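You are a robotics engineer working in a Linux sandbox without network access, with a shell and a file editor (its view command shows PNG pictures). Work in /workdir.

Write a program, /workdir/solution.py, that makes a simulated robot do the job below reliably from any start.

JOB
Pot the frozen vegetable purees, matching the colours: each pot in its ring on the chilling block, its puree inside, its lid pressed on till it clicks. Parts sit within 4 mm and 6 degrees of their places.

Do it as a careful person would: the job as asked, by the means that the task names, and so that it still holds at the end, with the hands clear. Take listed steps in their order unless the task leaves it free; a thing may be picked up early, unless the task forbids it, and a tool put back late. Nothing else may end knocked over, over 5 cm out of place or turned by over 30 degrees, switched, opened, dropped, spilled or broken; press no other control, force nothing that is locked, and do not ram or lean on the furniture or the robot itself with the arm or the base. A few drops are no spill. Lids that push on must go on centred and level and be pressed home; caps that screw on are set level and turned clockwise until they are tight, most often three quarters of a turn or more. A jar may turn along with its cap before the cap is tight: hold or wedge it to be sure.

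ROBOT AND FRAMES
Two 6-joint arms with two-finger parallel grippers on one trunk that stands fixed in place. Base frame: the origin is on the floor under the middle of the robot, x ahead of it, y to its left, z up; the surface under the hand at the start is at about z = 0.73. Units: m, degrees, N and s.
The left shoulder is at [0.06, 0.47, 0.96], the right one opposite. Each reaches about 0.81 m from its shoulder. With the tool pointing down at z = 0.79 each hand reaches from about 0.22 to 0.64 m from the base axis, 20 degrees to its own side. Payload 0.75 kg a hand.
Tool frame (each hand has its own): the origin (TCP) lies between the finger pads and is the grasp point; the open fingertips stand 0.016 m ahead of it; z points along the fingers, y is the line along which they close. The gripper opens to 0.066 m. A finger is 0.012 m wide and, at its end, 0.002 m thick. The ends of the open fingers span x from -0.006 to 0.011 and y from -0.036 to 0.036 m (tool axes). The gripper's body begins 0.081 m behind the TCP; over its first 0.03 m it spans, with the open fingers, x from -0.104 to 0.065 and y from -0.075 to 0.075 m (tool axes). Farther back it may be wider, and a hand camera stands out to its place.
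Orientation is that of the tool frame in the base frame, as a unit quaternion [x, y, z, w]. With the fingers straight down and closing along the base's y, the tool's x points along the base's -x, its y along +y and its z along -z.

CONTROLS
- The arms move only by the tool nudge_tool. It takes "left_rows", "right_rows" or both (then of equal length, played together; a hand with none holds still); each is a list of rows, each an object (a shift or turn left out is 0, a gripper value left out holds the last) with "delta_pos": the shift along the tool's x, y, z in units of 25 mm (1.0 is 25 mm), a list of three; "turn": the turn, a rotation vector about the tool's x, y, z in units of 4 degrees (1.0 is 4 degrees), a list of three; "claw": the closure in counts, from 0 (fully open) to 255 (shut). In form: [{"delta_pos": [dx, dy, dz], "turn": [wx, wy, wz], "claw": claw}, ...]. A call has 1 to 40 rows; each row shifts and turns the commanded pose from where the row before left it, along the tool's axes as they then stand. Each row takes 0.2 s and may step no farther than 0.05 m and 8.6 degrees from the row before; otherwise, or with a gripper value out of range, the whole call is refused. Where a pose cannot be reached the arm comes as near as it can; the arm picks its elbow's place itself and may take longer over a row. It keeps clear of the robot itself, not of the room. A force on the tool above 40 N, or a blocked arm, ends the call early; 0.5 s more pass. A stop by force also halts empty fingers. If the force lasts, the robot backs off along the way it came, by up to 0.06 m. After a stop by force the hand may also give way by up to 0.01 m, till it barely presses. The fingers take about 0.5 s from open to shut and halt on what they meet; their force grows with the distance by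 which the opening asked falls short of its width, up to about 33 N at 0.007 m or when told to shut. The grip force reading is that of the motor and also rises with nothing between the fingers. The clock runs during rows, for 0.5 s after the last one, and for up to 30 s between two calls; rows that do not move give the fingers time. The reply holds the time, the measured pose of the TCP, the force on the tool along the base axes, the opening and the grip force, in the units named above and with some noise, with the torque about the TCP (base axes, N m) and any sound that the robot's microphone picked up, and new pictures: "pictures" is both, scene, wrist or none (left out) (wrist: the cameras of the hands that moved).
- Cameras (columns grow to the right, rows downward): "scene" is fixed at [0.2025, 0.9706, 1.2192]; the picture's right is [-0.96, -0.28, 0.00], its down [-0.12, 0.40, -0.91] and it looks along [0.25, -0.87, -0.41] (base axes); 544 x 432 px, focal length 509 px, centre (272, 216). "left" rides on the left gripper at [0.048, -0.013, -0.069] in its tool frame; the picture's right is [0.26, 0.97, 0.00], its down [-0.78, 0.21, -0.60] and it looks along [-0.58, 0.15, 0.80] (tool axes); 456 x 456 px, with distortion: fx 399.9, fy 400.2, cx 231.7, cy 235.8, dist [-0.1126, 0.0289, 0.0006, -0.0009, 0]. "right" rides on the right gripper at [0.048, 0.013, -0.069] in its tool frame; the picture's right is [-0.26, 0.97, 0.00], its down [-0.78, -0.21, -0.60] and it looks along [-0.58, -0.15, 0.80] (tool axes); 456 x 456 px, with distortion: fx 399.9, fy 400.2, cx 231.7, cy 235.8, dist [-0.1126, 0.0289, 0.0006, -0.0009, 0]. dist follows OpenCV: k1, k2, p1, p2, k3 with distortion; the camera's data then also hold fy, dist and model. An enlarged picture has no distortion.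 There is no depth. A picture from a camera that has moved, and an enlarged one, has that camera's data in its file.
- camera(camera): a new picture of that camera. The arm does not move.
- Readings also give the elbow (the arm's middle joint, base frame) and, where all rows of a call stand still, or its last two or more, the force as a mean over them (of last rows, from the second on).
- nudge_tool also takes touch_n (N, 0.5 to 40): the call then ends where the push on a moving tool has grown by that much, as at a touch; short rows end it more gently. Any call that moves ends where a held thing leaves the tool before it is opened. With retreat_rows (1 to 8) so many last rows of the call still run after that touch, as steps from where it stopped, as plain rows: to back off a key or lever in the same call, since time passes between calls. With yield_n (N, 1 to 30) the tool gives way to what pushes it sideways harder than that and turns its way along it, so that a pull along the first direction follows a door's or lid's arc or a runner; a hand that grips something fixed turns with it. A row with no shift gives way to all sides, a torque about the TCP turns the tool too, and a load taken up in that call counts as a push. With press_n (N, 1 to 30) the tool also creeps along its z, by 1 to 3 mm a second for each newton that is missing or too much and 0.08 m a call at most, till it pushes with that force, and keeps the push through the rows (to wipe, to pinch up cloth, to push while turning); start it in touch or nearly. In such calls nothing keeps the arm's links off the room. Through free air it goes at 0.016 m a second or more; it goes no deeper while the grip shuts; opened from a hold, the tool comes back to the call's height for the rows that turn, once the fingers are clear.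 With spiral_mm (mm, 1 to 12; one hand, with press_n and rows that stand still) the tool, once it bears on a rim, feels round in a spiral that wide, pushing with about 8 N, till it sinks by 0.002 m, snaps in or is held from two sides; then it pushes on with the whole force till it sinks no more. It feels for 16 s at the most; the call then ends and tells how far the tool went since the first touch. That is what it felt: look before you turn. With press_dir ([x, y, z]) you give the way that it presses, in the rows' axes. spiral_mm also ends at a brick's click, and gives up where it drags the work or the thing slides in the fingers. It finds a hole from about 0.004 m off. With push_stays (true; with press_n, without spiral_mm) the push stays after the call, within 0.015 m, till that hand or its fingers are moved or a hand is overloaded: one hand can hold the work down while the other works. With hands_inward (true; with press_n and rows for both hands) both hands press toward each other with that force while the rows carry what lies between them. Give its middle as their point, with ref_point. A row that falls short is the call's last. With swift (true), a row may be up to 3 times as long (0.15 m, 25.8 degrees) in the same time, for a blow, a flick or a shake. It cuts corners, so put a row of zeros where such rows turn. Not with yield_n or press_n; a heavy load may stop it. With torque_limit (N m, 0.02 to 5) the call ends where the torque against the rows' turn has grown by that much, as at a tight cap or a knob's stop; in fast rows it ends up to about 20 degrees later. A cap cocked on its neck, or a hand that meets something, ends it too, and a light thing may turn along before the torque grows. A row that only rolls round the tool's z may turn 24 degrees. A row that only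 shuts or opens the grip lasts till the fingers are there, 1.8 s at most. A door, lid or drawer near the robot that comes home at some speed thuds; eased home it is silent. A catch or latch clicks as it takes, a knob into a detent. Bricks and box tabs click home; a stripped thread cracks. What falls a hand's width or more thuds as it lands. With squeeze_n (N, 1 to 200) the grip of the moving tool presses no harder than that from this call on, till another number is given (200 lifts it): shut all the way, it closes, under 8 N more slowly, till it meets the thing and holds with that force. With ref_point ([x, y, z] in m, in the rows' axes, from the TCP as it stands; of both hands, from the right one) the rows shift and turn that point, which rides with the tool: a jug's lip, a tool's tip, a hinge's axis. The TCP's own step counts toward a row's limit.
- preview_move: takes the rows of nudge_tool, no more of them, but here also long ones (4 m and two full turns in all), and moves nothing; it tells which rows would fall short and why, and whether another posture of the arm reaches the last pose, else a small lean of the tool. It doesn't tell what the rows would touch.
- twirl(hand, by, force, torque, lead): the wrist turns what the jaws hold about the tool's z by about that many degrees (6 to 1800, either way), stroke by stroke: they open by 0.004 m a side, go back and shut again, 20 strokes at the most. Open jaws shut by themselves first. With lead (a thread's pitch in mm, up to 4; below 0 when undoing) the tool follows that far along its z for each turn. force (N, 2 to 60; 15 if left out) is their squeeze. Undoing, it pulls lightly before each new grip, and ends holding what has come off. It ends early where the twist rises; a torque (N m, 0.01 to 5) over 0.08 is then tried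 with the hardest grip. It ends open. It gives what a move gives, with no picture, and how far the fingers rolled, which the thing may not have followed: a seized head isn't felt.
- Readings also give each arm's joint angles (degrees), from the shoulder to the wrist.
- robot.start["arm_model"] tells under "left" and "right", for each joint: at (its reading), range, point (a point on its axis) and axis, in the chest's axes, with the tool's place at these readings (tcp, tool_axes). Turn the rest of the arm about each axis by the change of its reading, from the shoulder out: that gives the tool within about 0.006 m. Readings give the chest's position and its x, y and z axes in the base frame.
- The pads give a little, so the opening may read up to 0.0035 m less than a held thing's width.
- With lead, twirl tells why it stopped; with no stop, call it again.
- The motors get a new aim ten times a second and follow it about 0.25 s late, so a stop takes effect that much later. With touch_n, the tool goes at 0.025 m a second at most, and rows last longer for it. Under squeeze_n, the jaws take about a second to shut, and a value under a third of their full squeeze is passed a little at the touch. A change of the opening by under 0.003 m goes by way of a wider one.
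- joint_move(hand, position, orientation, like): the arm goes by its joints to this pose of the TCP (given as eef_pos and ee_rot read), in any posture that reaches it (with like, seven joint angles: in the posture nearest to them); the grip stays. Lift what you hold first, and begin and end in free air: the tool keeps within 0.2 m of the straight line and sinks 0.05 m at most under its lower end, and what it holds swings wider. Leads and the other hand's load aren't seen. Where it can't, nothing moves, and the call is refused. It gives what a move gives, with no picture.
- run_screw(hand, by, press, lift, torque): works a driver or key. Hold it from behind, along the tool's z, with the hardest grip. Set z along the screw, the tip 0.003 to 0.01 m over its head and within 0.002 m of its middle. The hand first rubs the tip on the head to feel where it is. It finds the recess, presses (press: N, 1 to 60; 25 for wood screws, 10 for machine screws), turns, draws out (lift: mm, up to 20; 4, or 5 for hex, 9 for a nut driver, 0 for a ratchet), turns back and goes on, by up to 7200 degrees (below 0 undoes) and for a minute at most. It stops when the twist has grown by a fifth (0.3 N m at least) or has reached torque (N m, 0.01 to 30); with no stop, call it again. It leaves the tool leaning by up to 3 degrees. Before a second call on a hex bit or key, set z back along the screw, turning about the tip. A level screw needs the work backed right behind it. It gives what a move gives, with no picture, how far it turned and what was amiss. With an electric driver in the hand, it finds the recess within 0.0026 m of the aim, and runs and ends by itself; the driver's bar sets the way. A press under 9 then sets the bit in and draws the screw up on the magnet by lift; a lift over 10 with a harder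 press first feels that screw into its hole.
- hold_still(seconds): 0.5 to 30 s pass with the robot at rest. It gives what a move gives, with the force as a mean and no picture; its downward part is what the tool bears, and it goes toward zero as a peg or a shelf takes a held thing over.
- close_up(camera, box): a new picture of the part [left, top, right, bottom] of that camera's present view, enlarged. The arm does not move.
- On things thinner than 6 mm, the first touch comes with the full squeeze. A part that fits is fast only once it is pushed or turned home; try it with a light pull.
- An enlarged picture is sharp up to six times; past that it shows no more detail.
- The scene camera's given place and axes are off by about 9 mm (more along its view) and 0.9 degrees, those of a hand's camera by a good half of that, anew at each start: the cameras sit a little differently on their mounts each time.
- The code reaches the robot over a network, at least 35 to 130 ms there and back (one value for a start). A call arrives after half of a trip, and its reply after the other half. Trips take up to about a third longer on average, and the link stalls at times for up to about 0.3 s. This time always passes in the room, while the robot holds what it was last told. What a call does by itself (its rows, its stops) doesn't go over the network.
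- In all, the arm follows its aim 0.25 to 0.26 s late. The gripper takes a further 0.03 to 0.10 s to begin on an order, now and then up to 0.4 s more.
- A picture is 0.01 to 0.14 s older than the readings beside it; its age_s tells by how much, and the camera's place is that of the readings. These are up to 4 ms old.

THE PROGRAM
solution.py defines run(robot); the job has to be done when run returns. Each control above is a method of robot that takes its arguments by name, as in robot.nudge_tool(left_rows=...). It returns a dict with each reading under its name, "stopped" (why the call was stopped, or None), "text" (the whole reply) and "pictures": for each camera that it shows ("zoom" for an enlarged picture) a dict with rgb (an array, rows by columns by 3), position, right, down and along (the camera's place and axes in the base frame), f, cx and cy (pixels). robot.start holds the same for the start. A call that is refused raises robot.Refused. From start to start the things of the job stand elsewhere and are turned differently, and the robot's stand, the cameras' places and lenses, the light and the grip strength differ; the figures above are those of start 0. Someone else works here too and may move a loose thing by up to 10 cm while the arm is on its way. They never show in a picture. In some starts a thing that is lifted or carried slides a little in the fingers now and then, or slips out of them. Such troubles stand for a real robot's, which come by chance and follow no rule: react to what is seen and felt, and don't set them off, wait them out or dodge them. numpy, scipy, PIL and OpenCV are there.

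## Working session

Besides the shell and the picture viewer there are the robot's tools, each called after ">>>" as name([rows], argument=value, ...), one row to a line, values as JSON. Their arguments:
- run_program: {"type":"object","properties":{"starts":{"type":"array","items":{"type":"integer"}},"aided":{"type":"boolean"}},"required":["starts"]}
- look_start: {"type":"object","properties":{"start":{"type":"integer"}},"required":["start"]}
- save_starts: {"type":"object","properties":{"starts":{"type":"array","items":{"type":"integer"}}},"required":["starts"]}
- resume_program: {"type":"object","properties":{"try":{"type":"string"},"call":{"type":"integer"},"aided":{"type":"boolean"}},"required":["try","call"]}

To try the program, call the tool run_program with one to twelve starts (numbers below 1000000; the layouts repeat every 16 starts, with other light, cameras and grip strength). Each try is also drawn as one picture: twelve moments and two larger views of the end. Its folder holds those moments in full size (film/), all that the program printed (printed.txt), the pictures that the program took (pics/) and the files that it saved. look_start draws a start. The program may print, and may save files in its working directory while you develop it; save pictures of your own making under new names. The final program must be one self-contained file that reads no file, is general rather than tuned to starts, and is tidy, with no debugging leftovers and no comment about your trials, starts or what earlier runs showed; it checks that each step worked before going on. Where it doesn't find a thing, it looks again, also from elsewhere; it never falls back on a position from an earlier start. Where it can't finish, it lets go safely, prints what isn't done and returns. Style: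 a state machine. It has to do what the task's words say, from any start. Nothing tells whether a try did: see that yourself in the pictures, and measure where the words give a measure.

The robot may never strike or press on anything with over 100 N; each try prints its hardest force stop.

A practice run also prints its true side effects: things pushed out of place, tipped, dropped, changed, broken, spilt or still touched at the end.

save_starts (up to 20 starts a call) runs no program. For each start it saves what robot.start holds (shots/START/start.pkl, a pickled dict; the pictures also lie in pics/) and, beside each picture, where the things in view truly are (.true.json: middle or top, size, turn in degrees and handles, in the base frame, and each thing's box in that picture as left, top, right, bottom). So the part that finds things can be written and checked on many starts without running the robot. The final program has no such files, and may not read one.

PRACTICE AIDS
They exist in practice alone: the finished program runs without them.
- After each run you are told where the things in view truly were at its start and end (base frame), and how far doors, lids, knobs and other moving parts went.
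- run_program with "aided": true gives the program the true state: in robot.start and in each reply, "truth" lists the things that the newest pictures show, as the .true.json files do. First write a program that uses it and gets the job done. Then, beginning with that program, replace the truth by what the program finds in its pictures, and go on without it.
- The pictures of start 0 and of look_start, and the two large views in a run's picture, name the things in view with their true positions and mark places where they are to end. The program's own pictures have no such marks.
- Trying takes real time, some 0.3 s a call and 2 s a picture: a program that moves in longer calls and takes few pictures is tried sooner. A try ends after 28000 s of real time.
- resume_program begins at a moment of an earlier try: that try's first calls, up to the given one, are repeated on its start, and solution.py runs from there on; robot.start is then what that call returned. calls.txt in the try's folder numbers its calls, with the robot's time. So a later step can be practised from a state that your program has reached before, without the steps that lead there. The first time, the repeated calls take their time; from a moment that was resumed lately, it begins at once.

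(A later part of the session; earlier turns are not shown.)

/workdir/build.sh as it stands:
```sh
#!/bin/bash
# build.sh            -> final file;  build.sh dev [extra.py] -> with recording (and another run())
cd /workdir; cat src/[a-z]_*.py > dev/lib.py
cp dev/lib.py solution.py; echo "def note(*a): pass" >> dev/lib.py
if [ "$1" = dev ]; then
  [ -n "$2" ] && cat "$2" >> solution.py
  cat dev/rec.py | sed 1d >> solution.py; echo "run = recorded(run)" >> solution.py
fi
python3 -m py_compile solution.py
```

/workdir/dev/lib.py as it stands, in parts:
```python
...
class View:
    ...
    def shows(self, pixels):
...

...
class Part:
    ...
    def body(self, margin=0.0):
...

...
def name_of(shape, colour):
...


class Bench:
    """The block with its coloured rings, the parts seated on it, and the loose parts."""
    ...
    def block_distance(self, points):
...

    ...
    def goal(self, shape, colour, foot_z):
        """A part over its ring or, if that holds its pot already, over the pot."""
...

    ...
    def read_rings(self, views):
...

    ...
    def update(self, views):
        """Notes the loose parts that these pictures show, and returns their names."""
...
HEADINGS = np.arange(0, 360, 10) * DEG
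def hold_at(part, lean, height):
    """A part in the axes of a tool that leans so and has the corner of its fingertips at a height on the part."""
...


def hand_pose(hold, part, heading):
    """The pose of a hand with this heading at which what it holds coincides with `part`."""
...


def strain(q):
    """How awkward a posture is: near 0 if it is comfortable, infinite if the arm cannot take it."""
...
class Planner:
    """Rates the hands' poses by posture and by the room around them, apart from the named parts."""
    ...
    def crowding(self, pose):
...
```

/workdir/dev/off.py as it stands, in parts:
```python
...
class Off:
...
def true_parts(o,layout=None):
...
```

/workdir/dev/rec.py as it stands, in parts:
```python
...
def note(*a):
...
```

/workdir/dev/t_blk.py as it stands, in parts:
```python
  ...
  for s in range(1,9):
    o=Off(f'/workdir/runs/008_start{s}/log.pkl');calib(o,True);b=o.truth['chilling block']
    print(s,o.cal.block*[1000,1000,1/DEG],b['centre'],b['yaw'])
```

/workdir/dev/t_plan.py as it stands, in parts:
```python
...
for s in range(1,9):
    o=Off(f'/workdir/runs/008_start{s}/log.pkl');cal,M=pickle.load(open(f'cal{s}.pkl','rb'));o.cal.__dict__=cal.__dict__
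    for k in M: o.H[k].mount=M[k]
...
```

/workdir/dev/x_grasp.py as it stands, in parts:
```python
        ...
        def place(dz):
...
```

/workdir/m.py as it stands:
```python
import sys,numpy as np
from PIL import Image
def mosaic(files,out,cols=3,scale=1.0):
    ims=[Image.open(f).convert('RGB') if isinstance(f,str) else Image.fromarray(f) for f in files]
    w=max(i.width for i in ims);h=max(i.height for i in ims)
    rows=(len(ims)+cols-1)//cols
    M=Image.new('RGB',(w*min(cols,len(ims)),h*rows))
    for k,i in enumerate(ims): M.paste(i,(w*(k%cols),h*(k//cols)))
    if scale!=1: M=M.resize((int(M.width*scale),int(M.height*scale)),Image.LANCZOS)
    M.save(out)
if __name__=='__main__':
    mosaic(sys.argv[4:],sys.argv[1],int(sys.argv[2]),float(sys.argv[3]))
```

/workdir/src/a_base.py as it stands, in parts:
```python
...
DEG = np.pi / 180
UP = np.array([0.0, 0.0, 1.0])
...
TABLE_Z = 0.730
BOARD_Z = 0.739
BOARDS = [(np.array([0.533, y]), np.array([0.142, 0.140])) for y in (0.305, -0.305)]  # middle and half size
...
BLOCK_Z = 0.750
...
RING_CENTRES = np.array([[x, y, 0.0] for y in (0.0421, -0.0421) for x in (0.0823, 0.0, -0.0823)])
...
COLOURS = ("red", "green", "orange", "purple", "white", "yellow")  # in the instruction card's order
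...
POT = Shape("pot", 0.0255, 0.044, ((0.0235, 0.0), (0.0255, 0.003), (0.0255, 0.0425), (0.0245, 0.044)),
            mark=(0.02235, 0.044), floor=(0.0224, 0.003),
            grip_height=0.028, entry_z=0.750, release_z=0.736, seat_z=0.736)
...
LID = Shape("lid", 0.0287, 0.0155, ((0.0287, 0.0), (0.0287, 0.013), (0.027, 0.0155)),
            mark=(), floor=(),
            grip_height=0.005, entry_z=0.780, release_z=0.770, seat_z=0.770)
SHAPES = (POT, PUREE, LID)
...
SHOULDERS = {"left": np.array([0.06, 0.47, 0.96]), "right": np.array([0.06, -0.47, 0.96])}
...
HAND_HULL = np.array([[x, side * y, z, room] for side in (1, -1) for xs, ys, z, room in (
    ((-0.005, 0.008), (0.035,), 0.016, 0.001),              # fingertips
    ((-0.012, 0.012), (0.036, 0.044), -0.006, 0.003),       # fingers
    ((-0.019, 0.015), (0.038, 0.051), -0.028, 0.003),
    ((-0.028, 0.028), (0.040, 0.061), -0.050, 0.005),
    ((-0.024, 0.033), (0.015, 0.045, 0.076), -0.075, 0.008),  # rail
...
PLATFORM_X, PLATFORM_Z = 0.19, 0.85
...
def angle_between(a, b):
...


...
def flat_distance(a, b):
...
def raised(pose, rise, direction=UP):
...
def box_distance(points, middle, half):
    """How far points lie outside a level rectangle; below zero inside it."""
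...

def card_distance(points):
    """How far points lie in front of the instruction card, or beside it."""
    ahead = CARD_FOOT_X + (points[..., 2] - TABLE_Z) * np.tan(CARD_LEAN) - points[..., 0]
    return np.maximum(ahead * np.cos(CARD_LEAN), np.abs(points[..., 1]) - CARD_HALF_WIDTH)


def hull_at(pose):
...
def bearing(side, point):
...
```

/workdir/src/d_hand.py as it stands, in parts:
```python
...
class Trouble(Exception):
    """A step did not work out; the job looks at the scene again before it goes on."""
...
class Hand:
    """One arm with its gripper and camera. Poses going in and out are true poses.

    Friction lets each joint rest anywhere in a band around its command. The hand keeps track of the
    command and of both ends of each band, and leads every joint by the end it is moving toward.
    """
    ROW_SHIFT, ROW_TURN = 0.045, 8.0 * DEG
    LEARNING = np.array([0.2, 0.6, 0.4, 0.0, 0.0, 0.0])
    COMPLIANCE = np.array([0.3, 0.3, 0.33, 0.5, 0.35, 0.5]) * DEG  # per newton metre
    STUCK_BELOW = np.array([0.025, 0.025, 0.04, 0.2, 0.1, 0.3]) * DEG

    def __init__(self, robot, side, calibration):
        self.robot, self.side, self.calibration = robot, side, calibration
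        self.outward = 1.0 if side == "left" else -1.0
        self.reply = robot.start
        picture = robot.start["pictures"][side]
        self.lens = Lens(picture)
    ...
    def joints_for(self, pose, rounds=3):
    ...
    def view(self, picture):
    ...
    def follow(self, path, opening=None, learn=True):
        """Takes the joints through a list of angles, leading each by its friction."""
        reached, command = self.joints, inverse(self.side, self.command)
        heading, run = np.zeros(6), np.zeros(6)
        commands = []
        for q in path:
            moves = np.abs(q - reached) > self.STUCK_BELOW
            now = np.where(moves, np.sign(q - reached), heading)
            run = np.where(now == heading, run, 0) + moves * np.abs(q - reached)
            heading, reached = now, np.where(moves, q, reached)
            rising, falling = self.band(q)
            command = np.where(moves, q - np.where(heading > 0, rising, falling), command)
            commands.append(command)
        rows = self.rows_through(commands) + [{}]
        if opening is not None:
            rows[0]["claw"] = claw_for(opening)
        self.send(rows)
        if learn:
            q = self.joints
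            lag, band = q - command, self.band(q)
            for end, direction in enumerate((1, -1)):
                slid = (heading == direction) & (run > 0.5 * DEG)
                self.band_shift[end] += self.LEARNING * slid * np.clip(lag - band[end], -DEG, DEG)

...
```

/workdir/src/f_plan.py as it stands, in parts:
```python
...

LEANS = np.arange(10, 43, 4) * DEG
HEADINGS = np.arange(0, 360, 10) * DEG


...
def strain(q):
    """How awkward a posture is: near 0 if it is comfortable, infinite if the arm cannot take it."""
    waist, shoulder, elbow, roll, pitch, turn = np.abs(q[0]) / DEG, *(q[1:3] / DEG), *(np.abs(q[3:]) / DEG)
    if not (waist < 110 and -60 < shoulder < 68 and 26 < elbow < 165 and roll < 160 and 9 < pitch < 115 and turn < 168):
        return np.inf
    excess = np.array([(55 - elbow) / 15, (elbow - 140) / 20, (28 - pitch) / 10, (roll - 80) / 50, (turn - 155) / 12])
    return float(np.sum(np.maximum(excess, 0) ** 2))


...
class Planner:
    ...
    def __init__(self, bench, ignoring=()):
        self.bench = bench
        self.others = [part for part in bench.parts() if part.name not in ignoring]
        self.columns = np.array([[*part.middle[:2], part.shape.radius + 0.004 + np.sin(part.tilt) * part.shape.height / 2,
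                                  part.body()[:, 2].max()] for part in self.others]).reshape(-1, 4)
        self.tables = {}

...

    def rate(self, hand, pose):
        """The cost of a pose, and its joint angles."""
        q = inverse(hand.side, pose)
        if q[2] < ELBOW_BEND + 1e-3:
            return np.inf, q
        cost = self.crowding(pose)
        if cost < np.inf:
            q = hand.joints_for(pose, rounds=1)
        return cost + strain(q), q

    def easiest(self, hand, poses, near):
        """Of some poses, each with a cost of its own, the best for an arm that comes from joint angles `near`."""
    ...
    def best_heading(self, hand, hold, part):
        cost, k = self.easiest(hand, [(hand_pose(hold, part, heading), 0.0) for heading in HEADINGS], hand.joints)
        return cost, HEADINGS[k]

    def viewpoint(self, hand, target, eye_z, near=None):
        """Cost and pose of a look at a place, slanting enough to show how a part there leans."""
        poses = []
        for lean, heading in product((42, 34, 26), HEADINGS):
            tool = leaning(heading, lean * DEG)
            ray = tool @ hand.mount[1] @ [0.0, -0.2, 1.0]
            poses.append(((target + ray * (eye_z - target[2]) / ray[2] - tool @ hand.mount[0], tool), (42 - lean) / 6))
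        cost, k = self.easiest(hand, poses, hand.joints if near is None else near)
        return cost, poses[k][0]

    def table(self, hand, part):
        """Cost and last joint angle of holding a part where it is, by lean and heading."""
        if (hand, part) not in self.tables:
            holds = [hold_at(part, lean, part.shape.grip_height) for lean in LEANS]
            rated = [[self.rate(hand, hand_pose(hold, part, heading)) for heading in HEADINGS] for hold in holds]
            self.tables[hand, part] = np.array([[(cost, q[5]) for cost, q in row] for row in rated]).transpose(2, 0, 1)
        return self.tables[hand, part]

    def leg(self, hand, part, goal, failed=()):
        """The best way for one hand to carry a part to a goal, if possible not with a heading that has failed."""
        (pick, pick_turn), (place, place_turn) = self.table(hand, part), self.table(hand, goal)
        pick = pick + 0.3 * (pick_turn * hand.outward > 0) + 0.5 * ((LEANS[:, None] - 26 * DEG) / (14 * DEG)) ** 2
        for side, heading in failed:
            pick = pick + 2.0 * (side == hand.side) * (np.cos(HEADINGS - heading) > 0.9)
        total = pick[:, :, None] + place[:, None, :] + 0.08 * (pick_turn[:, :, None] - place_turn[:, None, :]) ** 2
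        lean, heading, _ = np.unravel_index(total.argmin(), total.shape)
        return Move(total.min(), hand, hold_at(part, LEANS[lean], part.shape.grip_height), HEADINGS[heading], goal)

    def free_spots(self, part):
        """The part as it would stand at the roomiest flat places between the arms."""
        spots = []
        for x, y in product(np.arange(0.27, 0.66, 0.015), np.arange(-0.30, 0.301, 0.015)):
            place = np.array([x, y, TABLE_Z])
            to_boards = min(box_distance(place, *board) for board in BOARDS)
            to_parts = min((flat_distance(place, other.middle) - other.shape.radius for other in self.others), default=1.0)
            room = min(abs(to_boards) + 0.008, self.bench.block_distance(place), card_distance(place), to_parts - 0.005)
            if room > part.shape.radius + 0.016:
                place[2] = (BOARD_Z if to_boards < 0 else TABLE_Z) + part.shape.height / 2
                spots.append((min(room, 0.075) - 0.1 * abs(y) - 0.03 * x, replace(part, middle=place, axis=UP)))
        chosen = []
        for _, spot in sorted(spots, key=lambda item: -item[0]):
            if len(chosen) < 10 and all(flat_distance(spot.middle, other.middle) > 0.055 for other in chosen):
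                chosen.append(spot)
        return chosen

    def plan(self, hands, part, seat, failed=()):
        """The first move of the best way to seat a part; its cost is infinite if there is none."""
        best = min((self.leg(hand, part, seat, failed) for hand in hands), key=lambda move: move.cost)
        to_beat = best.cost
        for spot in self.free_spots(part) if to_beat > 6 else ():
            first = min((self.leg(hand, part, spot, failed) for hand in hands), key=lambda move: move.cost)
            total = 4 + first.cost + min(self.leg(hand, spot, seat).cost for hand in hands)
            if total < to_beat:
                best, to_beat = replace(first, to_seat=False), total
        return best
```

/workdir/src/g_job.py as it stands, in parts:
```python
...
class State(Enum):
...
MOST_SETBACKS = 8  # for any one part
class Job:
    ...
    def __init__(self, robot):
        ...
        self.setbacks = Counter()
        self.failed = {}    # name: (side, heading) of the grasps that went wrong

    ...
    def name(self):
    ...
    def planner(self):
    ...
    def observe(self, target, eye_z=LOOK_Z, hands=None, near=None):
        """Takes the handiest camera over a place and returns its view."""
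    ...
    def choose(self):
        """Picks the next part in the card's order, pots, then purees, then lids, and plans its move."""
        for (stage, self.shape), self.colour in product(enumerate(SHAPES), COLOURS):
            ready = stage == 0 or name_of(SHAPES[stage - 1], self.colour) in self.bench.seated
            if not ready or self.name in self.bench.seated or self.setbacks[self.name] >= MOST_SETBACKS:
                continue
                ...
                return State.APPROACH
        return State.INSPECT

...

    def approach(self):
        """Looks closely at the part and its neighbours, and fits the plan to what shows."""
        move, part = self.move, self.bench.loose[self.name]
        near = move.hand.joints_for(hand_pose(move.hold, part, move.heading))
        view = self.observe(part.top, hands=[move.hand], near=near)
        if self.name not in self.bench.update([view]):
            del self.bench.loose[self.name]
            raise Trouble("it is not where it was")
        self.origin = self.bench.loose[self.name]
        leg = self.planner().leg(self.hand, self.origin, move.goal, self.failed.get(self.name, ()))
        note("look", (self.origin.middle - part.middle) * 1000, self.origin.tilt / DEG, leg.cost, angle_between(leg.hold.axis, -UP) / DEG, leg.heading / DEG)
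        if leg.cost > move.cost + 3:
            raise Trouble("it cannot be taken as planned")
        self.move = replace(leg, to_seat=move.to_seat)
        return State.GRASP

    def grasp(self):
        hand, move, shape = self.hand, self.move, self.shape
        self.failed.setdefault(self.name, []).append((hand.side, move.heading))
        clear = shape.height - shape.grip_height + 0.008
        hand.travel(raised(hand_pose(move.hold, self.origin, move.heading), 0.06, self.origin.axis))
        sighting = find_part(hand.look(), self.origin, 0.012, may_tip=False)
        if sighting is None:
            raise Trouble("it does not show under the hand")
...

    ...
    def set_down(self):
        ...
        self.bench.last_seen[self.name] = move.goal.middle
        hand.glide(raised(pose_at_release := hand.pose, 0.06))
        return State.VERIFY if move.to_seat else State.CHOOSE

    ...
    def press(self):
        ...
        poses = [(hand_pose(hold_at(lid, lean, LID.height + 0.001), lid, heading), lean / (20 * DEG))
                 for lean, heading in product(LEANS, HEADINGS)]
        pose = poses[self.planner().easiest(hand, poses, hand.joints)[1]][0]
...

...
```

```bash
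cd /workdir/dev; cat > t_plan2.py <<'EOF'
from t_blk import *
def bench(s):
    o=Off(f'/workdir/runs/008_start{s}/log.pkl');cal,M=pickle.load(open(f'cal{s}.pkl','rb'));o.cal.__dict__=cal.__dict__
    for k in M: o.H[k].mount=M[k]
    b=Bench(o.cal);V=[o.view(k) for k in range(len(o.pics))];b.read_rings([V[7],V[4],V[15],V[12]]);b.update(V)
    return o,b
def why(P,hand,pose):
    points, room = hull_at(pose), HAND_HULL[:, 3];x,y,z=points.T
    at_x, at_y, radius, top = P.columns.T[:, :, None]
    gaps = np.vstack([z - TABLE_Z, card_distance(points), np.maximum(x - PLATFORM_X, z - PLATFORM_Z),np.maximum(P.bench.block_distance(points) - 0.002, z - BLOCK_Z),np.maximum(np.hypot(x - at_x, y - at_y) - radius, z - top)]+[np.maximum(box_distance(points, *board) - 0.004, z - BOARD_Z) for board in BOARDS])
    N=['table','card','platform','block']+[p.name for p in P.others]+['board']*2
    sl=(gaps-room)/(.001+.5*room);i,j=np.unravel_index(sl.argmin(),sl.shape)
    return N[i],HAND_HULL[j,:3]*1000,'gap %.0f'%(gaps[i,j]*1000)
for s,names in ((5,['green pot','purple lid']),(7,['orange lid','green lid']),(8,['green lid','yellow lid','purple lid']),(3,['red lid'])):
    o,b=bench(s)
    for n in names:
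        p=b.loose[n];print(s,n,p.middle*1000,'tilt',round(p.tilt/DEG),[round(flat_distance(p.middle,S),3) for S in SHOULDERS.values()]);p=replace(p,axis=UP)
        if p.shape is LID:
            for k in list(b.loose):
                if b.loose[k].shape is not LID: del b.loose[k]
        P=Planner(b,(n,));h=o.H['left' if p.middle[1]>0 else 'right']
        for lean in (10,26,34,38,42,46,50):
            R=[]
            for hd in HEADINGS:
                pose=hand_pose(hold_at(p,lean*DEG,p.shape.grip_height),p,hd);q=h.joints_for(pose)
                R.append((min(strain(q),50)+min(P.crowding(pose),40)+(q[2]<.3)*20,hd,q,pose))
            c,hd,q,pose=min(R,key=lambda r:r[0]);print('   ',lean,'%.1f'%c,round(hd/DEG),(q/DEG).round(),*why(P,h,pose))
EOF
python3 t_plan2.py
```

```text
5 green pot [766.63 279.22 754.54] tilt 0 [0.732, 1.03]
    10 71.5 270 [ -12.   78.   11.  -10.   92. -101.] card [ 66.  22. -75.] gap 14
    26 70.0 270 [ -8.  79.  11. -26.  89. -95.] white pot [-104.    7.  -97.] gap 40
    34 70.1 250 [ -6.  80.  11. -34.  99. -76.] white pot [-80.  22. -97.] gap 33
    38 70.1 250 [ -5.  81.  11. -37. 100. -75.] white pot [-80.  22. -97.] gap 32
    42 50.9 330 [ -11.   73.   31.  -20.   41. -148.] orange pot [-104.   22.  -97.] gap 21
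    46 41.2 340 [ -14.   68.   44.  -11.   26. -164.] orange pot [-114.   22. -122.] gap -5
    50 4.7 330 [ -11.   68.   46.  -39.   26. -129.] white pot [-28. -40. -50.] gap 6
5 purple lid [ 369.48 -322.04  729.74] tilt 21 [0.85, 0.343]
    10 40.0 100 [ 21.  26. 125.  19.  29.  82.] board [-5. 35. 16.] gap -12
    26 40.0 90 [ 11.  28. 129.  54.  32.  49.] board [-5. 35. 16.] gap -13
    34 40.0 80 [  7.  29. 134.  77.  34.  32.] board [-5. 35. 16.] gap -13
    38 40.0 90 [  4.  32. 129.  68.  41.  30.] board [-5. 35. 16.] gap -14
    42 40.0 90 [  2.  34. 129.  70.  45.  26.] board [-5. 35. 16.] gap -14
    46 40.0 90 [ -0.  36. 128.  72.  49.  22.] board [-5. 35. 16.] gap -14
    50 40.0 90 [ -2.  38. 128.  73.  53.  19.] board [-5. 35. 16.] gap -14
7 orange lid [ 772.21 -364.29  730.68] tilt 9 [1.097, 0.72]
    10 110.0 0 [   7.   80.   11.    4.   81. -172.] table [-5. 35. 16.] gap -3
    26 110.0 0 [   8.   82.   11.    0.   64. -170.] table [-5. 35. 16.] gap -3
    34 110.0 0 [   8.   84.   11.   -2.   54. -169.] table [-5. 35. 16.] gap -3
    38 90.0 0 [   9.   74.   33.   -5.   39. -165.] table [-5. 35. 16.] gap -4
    42 90.0 0 [   9.   71.   41.  -10.   30. -160.] table [-5. 35. 16.] gap -4
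    46 90.0 0 [   9.   69.   48.  -17.   22. -152.] red lid [-104.   22.  -97.] gap -13
    50 41.5 0 [   9.   68.   52.  -33.   16. -137.] red lid [-104.   22.  -97.] gap -24
7 green lid [ 363.31 -201.7   733.75] tilt 0 [0.737, 0.405]
    10 4.0 0 [  43.   31.  113.   -9.   32. -125.] table [-5. 35. 16.] gap 1
    26 6.8 160 [30. 43. 92. 27. 67. 37.] table [-5. 35. 16.] gap -0
    34 9.8 210 [37. 55. 70. 10. 92.  6.] table [-5. 35. 16.] gap -0
    38 40.0 100 [ 21.  36. 117.  73.  44.  42.] board [-5. 35. 16.] gap -10
    42 40.0 100 [ 19.  37. 117.  77.  47.  37.] board [-5. 35. 16.] gap -10
    46 40.0 110 [ 17.  41. 111.  70.  56.  35.] board [-5. 35. 16.] gap -10
    50 40.0 110 [ 16.  43. 110.  72.  59.  32.] board [-5. 35. 16.] gap -10
8 green lid [612.25 -19.2  736.28] tilt 10 [0.738, 0.713]
    10 70.7 0 [  41.   80.   11.   -7.   82. -138.] table [-5. 35. 16.] gap 3
    26 71.2 280 [ 45.  81.  11. -21. 104. -57.] table [-5. 35. 16.] gap 2
    34 51.9 20 [  43.   76.   26.  -17.   48. -149.] table [-5. 35. 16.] gap 2
    38 52.5 60 [ 34.  72.  35.  25.  41. 139.] table [-5. 35. 16.] gap 2
    42 40.2 50 [ 36.  67.  48.  23.  26. 149.] block [-104.  -22.  -97.] gap 1
    46 40.1 20 [  44.   68.   49.  -43.   27. -122.] block [-104.    7.  -97.] gap -11
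    50 40.1 60 [ 33.  67.  52.  59.  25. 106.] board [-114.    7. -122.] gap -2
8 yellow lid [ 604.01 -496.37  730.64] tilt 14 [1.109, 0.545]
    10 40.0 20 [ -5.  49.  76.   7.  47. 151.] table [-5. 35. 16.] gap -3
    26 40.0 30 [-10.  45.  90.  36.  30. 112.] table [-5. 35. 16.] gap -3
    34 40.0 40 [-14.  46.  91.  56.  35.  82.] table [-5. 35. 16.] gap -4
    38 40.0 40 [-15.  46.  92.  65.  35.  72.] table [-5. 35. 16.] gap -4
    42 40.0 40 [-16.  47.  94.  74.  37.  63.] table [-5. 35. 16.] gap -4
    46 40.0 50 [-19.  51.  88.  70.  47.  58.] table [-5. 35. 16.] gap -4
    50 40.0 50 [-20.  52.  88.  75.  50.  52.] table [-5. 35. 16.] gap -4
8 purple lid [ 625.13 -219.51  740.41] tilt 14 [0.892, 0.618]
    10 6.8 0 [  25.   64.   43.   -5.   65. -153.] board [-5. 35. 16.] gap -2
    26 6.1 0 [  28.   54.   68.  -20.   38. -138.] board [-5. 35. 16.] gap -2
    34 6.1 0 [  29.   52.   76.  -38.   28. -120.] board [-5. 35. 16.] gap -3
    38 6.2 350 [ 32.  53.  75. -51.  34. -98.] board [-5. 35. 16.] gap -3
    42 6.4 350 [ 33.  53.  77. -62.  33. -87.] board [-5. 35. 16.] gap -3
    46 7.9 350 [ 33.  53.  80. -73.  33. -76.] board [-5. 35. 16.] gap -3
    50 40.0 70 [10. 58. 71. 71. 46. 70.] orange lid [-104.  -22.  -97.] gap -23
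3 red lid [ 327.95 -284.67  732.87] tilt 10 [0.801, 0.326]
    10 7.2 190 [ 32.  29. 118.   8.  42.  18.] table [-5. 35. 16.] gap -0
    26 40.0 100 [ 18.  26. 131.  59.  31.  47.] table [-5. 35. 16.] gap -1
    34 40.0 100 [ 13.  29. 132.  68.  38.  33.] table [-5. 35. 16.] gap -1
    38 40.0 100 [ 10.  31. 131.  71.  41.  28.] table [-5. 35. 16.] gap -1
    42 40.0 100 [  8.  33. 131.  73.  45.  24.] table [-5. 35. 16.] gap -2
    46 40.0 100 [  6.  35. 130.  75.  49.  20.] table [-5. 35. 16.] gap -2
    50 40.0 100 [  4.  37. 129.  76.  52.  17.] table [-104.    7.  -97.] gap -5
```

```bash
cd /workdir/dev; cat > t_far.py <<'EOF'
from off import *
class O: truth={}
for s in range(16):
    T=true_parts(O,s)
    d=sorted([(min(flat_distance(p.middle,S) for S in SHOULDERS.values()),p) for p in T],key=lambda x:-x[0])
    print(s,len(T),[(p.name,round(x,3),p.middle[:2].round(3).tolist()) for x,p in d if x>.685])
EOF
python3 t_far.py; python3 -c "
import pickle
s=pickle.load(open('/workdir/shots/0/start.pkl','rb'));print([ (j['range']) for j in s['arm_model']['left']['joints']] if 'joints' in s['arm_model']['left'] else s['arm_model']['left'])"
```

```text
0 15 [('green pot', 0.721, [0.754, 0.276])]
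1 15 [('green pot', 0.711, [0.761, 0.351]), ('purple puree', 0.697, [0.724, 0.258])]
2 15 [('white pot', 0.699, [0.748, 0.347])]
3 15 [('white pot', 0.721, [0.78, 0.427]), ('yellow pot', 0.697, [0.737, 0.304])]
4 15 []
5 15 [('green pot', 0.724, [0.759, 0.282])]
6 15 [('green pot', 0.701, [0.759, 0.411])]
7 15 [('orange lid', 0.714, [0.766, -0.364]), ('red puree', 0.707, [0.76, 0.372]), ('purple pot', 0.686, [0.719, 0.279])]
8 15 [('yellow pot', 0.716, [0.775, 0.436]), ('green lid', 0.71, [0.612, -0.024])]
9 15 []
10 15 [('green puree', 0.715, [0.772, -0.402]), ('white pot', 0.692, [0.748, 0.4])]
11 15 [('yellow pot', 0.719, [0.616, 0.014])]
12 15 [('orange lid', 0.692, [0.728, -0.291]), ('purple pot', 0.691, [0.75, 0.44])]
13 15 []
14 15 [('purple pot', 0.728, [0.777, 0.346])]
15 15 [('red lid', 0.719, [0.773, -0.378]), ('red puree', 0.71, [0.767, 0.407]), ('purple pot', 0.696, [0.737, 0.308])]
{'at': [53.32, 24.06, 0.0, 61.29, 0.08, 96.03, 53.03], 'range': [[-175.0, 175.0], [-104.0, 70.0], [0.0, 0.0], [2.0, 178.0], [-175.0, 175.0], [-105.0, 126.0], [-175.0, 175.0]], 'point': [[0.06, 0.47, -0.048], [0.06, 0.47, 0.0], [0.06, 0.47, 0.0], [0.1655, 0.3283, 0.2497], [0.2846, 0.1684, 0.2659], [0.3441, 0.0885, 0.274], [0.3425, 0.0904, 0.1693]], 'axis': [[0.0, 0.0, -1.0], [0.802, 0.5973, 0.0], [0.0, 0.0, 0.0], [0.802, 0.5973, 0.0], [-0.5954, 0.7994, -0.0811], [0.8021, 0.5972, -0.0014], [0.0155, -0.0185, 0.9997]], 'slides': [False, False, False, False, False, False, False], 'tcp': [0.3411, 0.0922, 0.0743], 'tool_axes': [[-0.9999, 0.0042, 0.0148], [0.0045, 0.9998, 0.0184], [-0.0147, 0.0185, -0.9997]]}
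```

```bash
cd /workdir && python3 - <<'EOF'
s=open('src/f_plan.py').read()
s=s.replace('''LEANS = np.arange(10, 43, 4) * DEG
HEADINGS = np.arange(0, 360, 10) * DEG
''','''LEANS = np.r_[10:38:4, 38:52:2] * DEG
TURNS = np.outer((1, -1), np.r_[4:20:4, 22:180:10]).ravel() * DEG  # of a hand's heading from its arm's


def headings(hand, place):
    return bearing(hand.side, place) + TURNS
''')
s=s.replace("-60 < shoulder < 68 and","-60 < shoulder < 70.8 and")
s=s.replace('''    excess = np.array([(55 - elbow) / 15, (elbow - 140) / 20, (28 - pitch) / 10, (roll - 80) / 50, (turn - 155) / 12])
''','''    excess = np.array([(shoulder - 63) / 4, (55 - elbow) / 15, (elbow - 140) / 20, (28 - pitch) / 10,
                       (roll - 80) / 50, (turn - 155) / 12])
''')
s=s.replace('''                                  part.body()[:, 2].max()] for part in self.others]).reshape(-1, 4)
''','''                                  max(part.body()[:, 2].max(), ground_under(part.middle) + part.shape.height)]
                                 for part in self.others]).reshape(-1, 4)
''')
s=s.replace('''    def rate(self, hand, pose):
        """The cost of a pose, and its joint angles."""''','''    def height_error(self, part):
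        """How much higher a loose part must truly stand than it was measured, to rest on the table or a board."""
        if self.bench.block_distance(part.middle) < part.shape.radius:
            return 0.0
        lowest = part.body()[:, 2].min()
        return (BOARD_Z if part.tilt < 1e-3 and lowest > (TABLE_Z + BOARD_Z) / 2 else TABLE_Z) - lowest

    def rate(self, hand, pose, height_error=0.0):
        """The cost of a pose, and its joint angles."""''')
s=s.replace("        cost = self.crowding(pose)\n","        cost = self.crowding(raised(pose, height_error))\n")
s=s.replace('''        cost, k = self.easiest(hand, [(hand_pose(hold, part, heading), 0.0) for heading in HEADINGS], hand.joints)
        return cost, HEADINGS[k]
''','''        options = headings(hand, part.middle)
        cost, k = self.easiest(hand, [(hand_pose(hold, part, heading), 0.0) for heading in options], hand.joints)
        return cost, options[k]
''')
s=s.replace("product((42, 34, 26), HEADINGS)","product((42, 34, 26), headings(hand, target))")
s=s.replace('''            holds = [hold_at(part, lean, part.shape.grip_height) for lean in LEANS]
            rated = [[self.rate(hand, hand_pose(hold, part, heading)) for heading in HEADINGS] for hold in holds]
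''','''            holds, error = [hold_at(part, lean, part.shape.grip_height) for lean in LEANS], self.height_error(part)
            rated = [[self.rate(hand, hand_pose(hold, part, heading), error) for heading in headings(hand, part.middle)]
                     for hold in holds]
''')
s=s.replace('''        for side, heading in failed:
            pick = pick + 2.0 * (side == hand.side) * (np.cos(HEADINGS - heading) > 0.9)
''','''        options = headings(hand, part.middle)
        for side, heading in failed:
            pick = pick + 2.0 * (side == hand.side) * (np.cos(options - heading) > 0.9)
''')
s=s.replace("part.shape.grip_height), HEADINGS[heading], goal)","part.shape.grip_height), options[heading], goal)")
old=s[s.index('    def plan(self'):]
s=s.replace(old,'''    def sketch(self, hands, part, seat):
        """A first idea of which hand takes a part, and how."""
        direct = min((self.leg(hand, part, seat) for hand in hands), key=lambda move: move.cost)
        return direct if direct.cost < 6 else min((self.leg(hand, part, part) for hand in hands), key=lambda move: move.cost)

    def plan(self, hand, hands, part, seat, failed):
        """The first move, by one hand, of the best way to seat a part; its cost is infinite if there is none."""
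        best = self.leg(hand, part, seat, failed)
        to_beat = best.cost
        for spot in self.free_spots(part) if to_beat > 6 else ():
            first = self.leg(hand, part, spot, failed)
            if 4 + first.cost < to_beat:
                total = 4 + first.cost + min(self.leg(second, spot, seat).cost for second in hands)
                if total < to_beat:
                    best, to_beat = replace(first, to_seat=False), total
        return best
''')
s=s.replace('''                place[2] = (BOARD_Z if to_boards < 0 else TABLE_Z) + part.shape.height / 2
''','''                place[2] = ground_under(place) + part.shape.height / 2
''')
open('src/f_plan.py','w').write(s)

s=open('src/a_base.py').read()
s=s.replace('''def card_distance(points):''','''def ground_under(place):
    return BOARD_Z if min(box_distance(place, *board) for board in BOARDS) < 0 else TABLE_Z


def card_distance(points):''')
open('src/a_base.py','w').write(s)

s=open('src/d_hand.py').read()
s=s.replace('''        for q in path:
            moves =''','''        for q in path:
            q = q + max(q[1] - self.SHOULDER_STOP, 0) * self.DRAW_IN
            moves =''')
s=s.replace('''    COMPLIANCE =''','''    SHOULDER_STOP = 69.8 * DEG
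    DRAW_IN = np.array([0.0, -1.0, 2.1, 0.0, -1.1, 0.0])  # eases the shoulder off its stop, keeping the hand's height
    COMPLIANCE =''')
open('src/d_hand.py','w').write(s)

s=open('src/g_job.py').read()
old=s[s.index('            if not ready or self.name in'):s.index('        return State.INSPECT')]
s=s.replace(old,'''            waits = self.blocked.get(self.name) == len(self.bench.seated) or self.setbacks[self.name] >= MOST_SETBACKS
            if ready and not waits and self.name not in self.bench.seated:
                return State.APPROACH if self.name in self.bench.loose else State.SEARCH
''')
s=s.replace('''"""Picks the next part in the card's order, pots, then purees, then lids, and plans its move."""''','''"""Picks the next part in the card's order: the pots, then the purees, then the lids."""''')
old=s[s.index('    def approach(self'):s.index('    def grasp(self')]
s=s.replace(old,'''    def approach(self):
        """Looks closely at the part and its neighbours, and plans its move by what shows."""
        part, seat = self.bench.loose[self.name], self.bench.goal(self.shape, self.colour, self.shape.release_z)
        idea = self.planner().sketch(self.hands, part, seat)
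        if idea.cost < np.inf:
            view = self.observe(part.top, hands=[idea.hand], near=idea.hand.joints_for(hand_pose(idea.hold, part, idea.heading)))
        else:
            view = self.observe(part.top)
        if self.name not in self.bench.update([view]):
            del self.bench.loose[self.name]
            raise Trouble("it is not where it was")
        self.origin, planner = self.bench.loose[self.name], self.planner()
        self.move = planner.plan(self.hand, self.hands, self.origin, seat, self.failed.get(self.name, ()))
        note("plan", self.name, self.origin.middle, (self.origin.middle - part.middle) * 1000, "tilt", self.origin.tilt / DEG, self.hand.side, self.move.cost,
             "lean", angle_between(self.move.hold.axis, -UP) / DEG, self.move.heading / DEG, self.move.to_seat or self.move.goal.middle)
        if self.move.cost < np.inf:
            return State.GRASP
        if planner.sketch([hand for hand in self.hands if hand is not self.hand], self.origin, seat).cost < np.inf:
            raise Trouble("this hand cannot take it")
        self.blocked[self.name] = len(self.bench.seated)
        return State.CHOOSE

''')
s=s.replace('''        self.failed = {}''','''        self.blocked = {}   # name: how many parts were seated when no hand could take it
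        self.failed = {}''')
s=s.replace("product(LEANS, HEADINGS)]","product(LEANS, headings(hand, lid.middle))]")
s=s.replace("raised(pose_at_release := hand.pose, 0.06)","raised(hand.pose, 0.06)")
open('src/g_job.py','w').write(s)
EOF
./build.sh dev; cd dev; cat > t_plan.py <<'EOF'
from off import *
class O: truth={}
o=Off('/workdir/runs/008_start1/log.pkl');H=list(o.H.values())
for s in range(16):
    T=true_parts(O,s);t=time.time()
    for f in glob.glob(f'/workdir/shots/{s}/pics/*.true.json'):
        j=json.load(open(f))
        for x in (j if isinstance(j,list) else j.get('things',[])):
            if 'block' in x['name']: blk=x
    b=Bench(o.cal);o.cal.state[-3:]=blk['centre'][0],blk['centre'][1],blk['yaw']*DEG
    b.rings=dict(zip(['red','green','orange','purple','white','yellow'],RING_CENTRES))
    for p in T: b.note(p)
    out=[]
    for sh,c in product(SHAPES,COLOURS):
        n=name_of(sh,c);txt=n[0]+sh.name[:2];worst=0
        for it in range(3 if n in b.loose else 0):
            P=Planner(b,(n,name_of(POT,c)));seat=b.goal(sh,c,sh.release_z)
            m=P.plan(P.sketch(H,b.loose[n],seat).hand,H,b.loose[n],seat,())
            txt+=' %s%.1f/%d'%(m.hand.side[0],m.cost,round(angle_between(m.hold.axis,-UP)/DEG));worst=max(worst,m.cost)
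            if m.to_seat or m.cost==np.inf: break
            b.note(m.goal);txt+='>'
        b.seat(b.goal(sh,c,sh.seat_z))
        if worst>4 or '>' in txt: out.append(txt)
    print(s,'%.0fs'%(time.time()-t),np.round(o.cal.block,2),' | '.join(out))
EOF
python3 t_plan.py
```

```text
0 35s [ 0.53  0.   -1.57] rpo l0.0/26> r0.0/26 | gpo l6.8/44 | rpu l0.0/26> r0.0/26 | oli r1.3/22> l0.6/22
1 29s [ 0.53  0.   -1.57] rpo l0.0/26> r0.1/26 | oli r0.8/22> l0.6/22
2 31s [ 0.56  0.02 -1.54] rpo l0.0/26> r0.2/30 | rpu l0.0/26> r0.2/30 | oli r0.8/22> l0.6/26
3 27s [ 0.52  0.01 -1.41] rpu l0.0/26> r0.0/26 | oli r0.8/22> l0.5/26
4 38s [ 0.55 -0.01 -1.68] rpo l0.0/26> r0.0/26 | rpu l0.0/26> r0.0/26 | opu r0.0/26> l0.1/30 | oli r0.8/22> l0.7/30
5 33s [ 0.55  0.01 -1.69] rpo l0.0/26> r0.0/26 | rpu l0.0/26> r0.1/26 | oli r0.8/22> l0.6/30
6 20s [ 0.48 -0.    0.  ] ppo l0.2/26> r0.2/30
7 28s [ 0.51  0.01 -1.64] rpu l4.0/42 | opu r0.0/26> l0.0/26 | oli r4.8/40> l0.6/22
8 23s [ 0.45 -0.    1.73] ypo l2.6/42> r0.2/26 | gli r8.5/40
9 49s [ 0.57  0.01 -1.55] rpo l0.1/26> r0.3/34 | rpu l0.0/26> r0.2/34 | opu r0.0/26> l0.1/30 | gli r9.1/42 | oli r0.8/22> l0.8/30
10 34s [ 0.53  0.   -1.57] rpo l0.0/26> r0.1/26 | rpu l0.0/26> r0.1/26 | opu r0.0/26> l0.0/26 | oli r0.8/22> l0.6/22
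11 17s [ 0.38  0.02 -0.02] 
12 26s [ 0.55  0.02 -1.64] opu r0.0/26> l0.0/26 | oli r2.0/38> l0.6/26
13 13s [ 0.46 -0.02  0.19] 
14 27s [ 0.54  0.   -1.61] rpu l0.0/26> r0.0/26 | opu r0.0/26> l0.0/26 | oli r0.8/22> l0.6/26
15 15s [ 0.39 -0.02  3.07] rli r6.0/40
```

>>> run_program(starts=[4], aided=true)

```text
start 4: the program ran to its end; ended at 1417 s after 766 calls; force stops 0; side effects: none; picture: runs/011_start4/film.png
truly, at the start (base frame, m): chilling block middle [0.546, -0.009, 0.74], turned -96.0 degrees; orange freezer pot middle [0.713, 0.427, 0.752], turned -134.0 degrees; frozen carrot puree middle [0.44, -0.246, 0.754], turned 107.0 degrees; green freezer pot middle [0.608, 0.334, 0.761], turned -23.0 degrees; frozen pea puree middle [0.362, -0.128, 0.745], turned -83.0 degrees; red freezer pot middle [0.301, 0.38, 0.752], turned 88.0 degrees; frozen tomato puree middle [0.566, 0.515, 0.745], turned 140.0 degrees; yellow freezer pot middle [0.474, 0.254, 0.761], turned 76.0 degrees; frozen pumpkin puree middle [0.491, 0.334, 0.754], turned 70.0 degrees; white freezer pot middle [0.352, 0.298, 0.757], turned -39.0 degrees; frozen potato puree middle [0.408, -0.489, 0.745], turned -62.0 degrees; purple freezer pot middle [0.453, 0.419, 0.761], turned 79.0 degrees; frozen beetroot puree middle [0.37, -0.012, 0.745], turned -87.0 degrees; orange pot lid middle [0.621, -0.515, 0.738], turned 81.0 degrees; green pot lid middle [0.337, -0.252, 0.738], turned 45.0 degrees; red pot lid middle [0.621, -0.248, 0.747], turned -61.0 degrees
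truly, at the end (base frame, m): chilling block middle [0.546, -0.009, 0.74], turned -96.0 degrees; orange freezer pot middle [0.598, 0.068, 0.758], turned -167.0 degrees; green freezer pot middle [0.589, -0.012, 0.758], turned -117.0 degrees; red freezer pot middle [0.58, -0.095, 0.758], turned 37.0 degrees; yellow freezer pot middle [0.512, 0.076, 0.758], turned 63.0 degrees; white freezer pot middle [0.504, -0.006, 0.758], turned 7.0 degrees; purple freezer pot middle [0.496, -0.087, 0.758], turned 83.0 degrees; orange pot lid middle [0.621, -0.515, 0.738], turned 81.0 degrees; green pot lid middle [0.589, -0.014, 0.781], turned -77.0 degrees; red pot lid middle [0.58, -0.095, 0.776], turned -47.0 degrees; yellow pot lid middle [0.512, 0.076, 0.776], turned -66.0 degrees; white pot lid middle [0.504, -0.006, 0.776], turned -176.0 degrees; purple pot lid middle [0.496, -0.087, 0.776], turned 12.0 degrees; pepper shaker middle [0.3, 0.75, 0.774], turned -110.0 degrees; soup bowl middle [0.135, 0.775, 0.758], turned -20.0 degrees; beech board middle [0.514, 0.311, 0.734], turned -93.0 degrees
[100] green pot, set_down: the part does not show between the fingers
[131] orange pot, set_down: it does not go down all the way
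[180] white pot, set_down: it does not go down all the way
[269] green puree, set_down: the part does not show between the fingers
[349] white puree, approach: the arm fell short
[353] white puree, approach: the arm fell short
[419] red lid, set_down: it does not go down all the way
[428] red lid, set_down: it does not go down all the way
[463] green lid, set_down: it does not go down all the way
[473] green lid, set_down: it does not go down all the way
[486] green lid, verify: it does not sit in its place
[546] green lid, search: it is nowhere to be seen
[605] green lid, search: it is nowhere to be seen
[609] orange lid, approach: stopped in row 26 (right hand): the arm was blocked (hand on something outside); the commanded pose is now the measured one
[613] orange lid, approach: stopped in row 6 (right hand): the arm was blocked (hand on something outside); the commanded pose is now the measured one
[617] orange lid, approach: stopped in row 6 (right hand): the arm was blocked (hand on something outside); the commanded pose is now the measured one
[621] orange lid, approach: stopped in row 6 (right hand): the arm was blocked (hand on something outside); the commanded pose is now the measured one
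[625] orange lid, approach: stopped in row 6 (right hand): the arm was blocked (hand on something outside); the commanded pose is now the measured one
[629] orange lid, approach: stopped in row 6 (right hand): the arm was blocked; the commanded pose is now the measured one
[633] orange lid, approach: stopped in row 6 (right hand): the arm was blocked (hand on something outside); the commanded pose is now the measured one
[637] orange lid, approach: stopped in row 6 (right hand): the arm was blocked (hand on something outside); the commanded pose is now the measured one
[660] purple lid, set_down: it does not go down all the way
[694] white lid, set_down: it does not go down all the way
[702] white lid, set_down: it does not go down all the way
[741] yellow lid, set_down: it does not go down all the way
[766] Not done: green lid, orange lid
real 939 s, cpu 124 s
```

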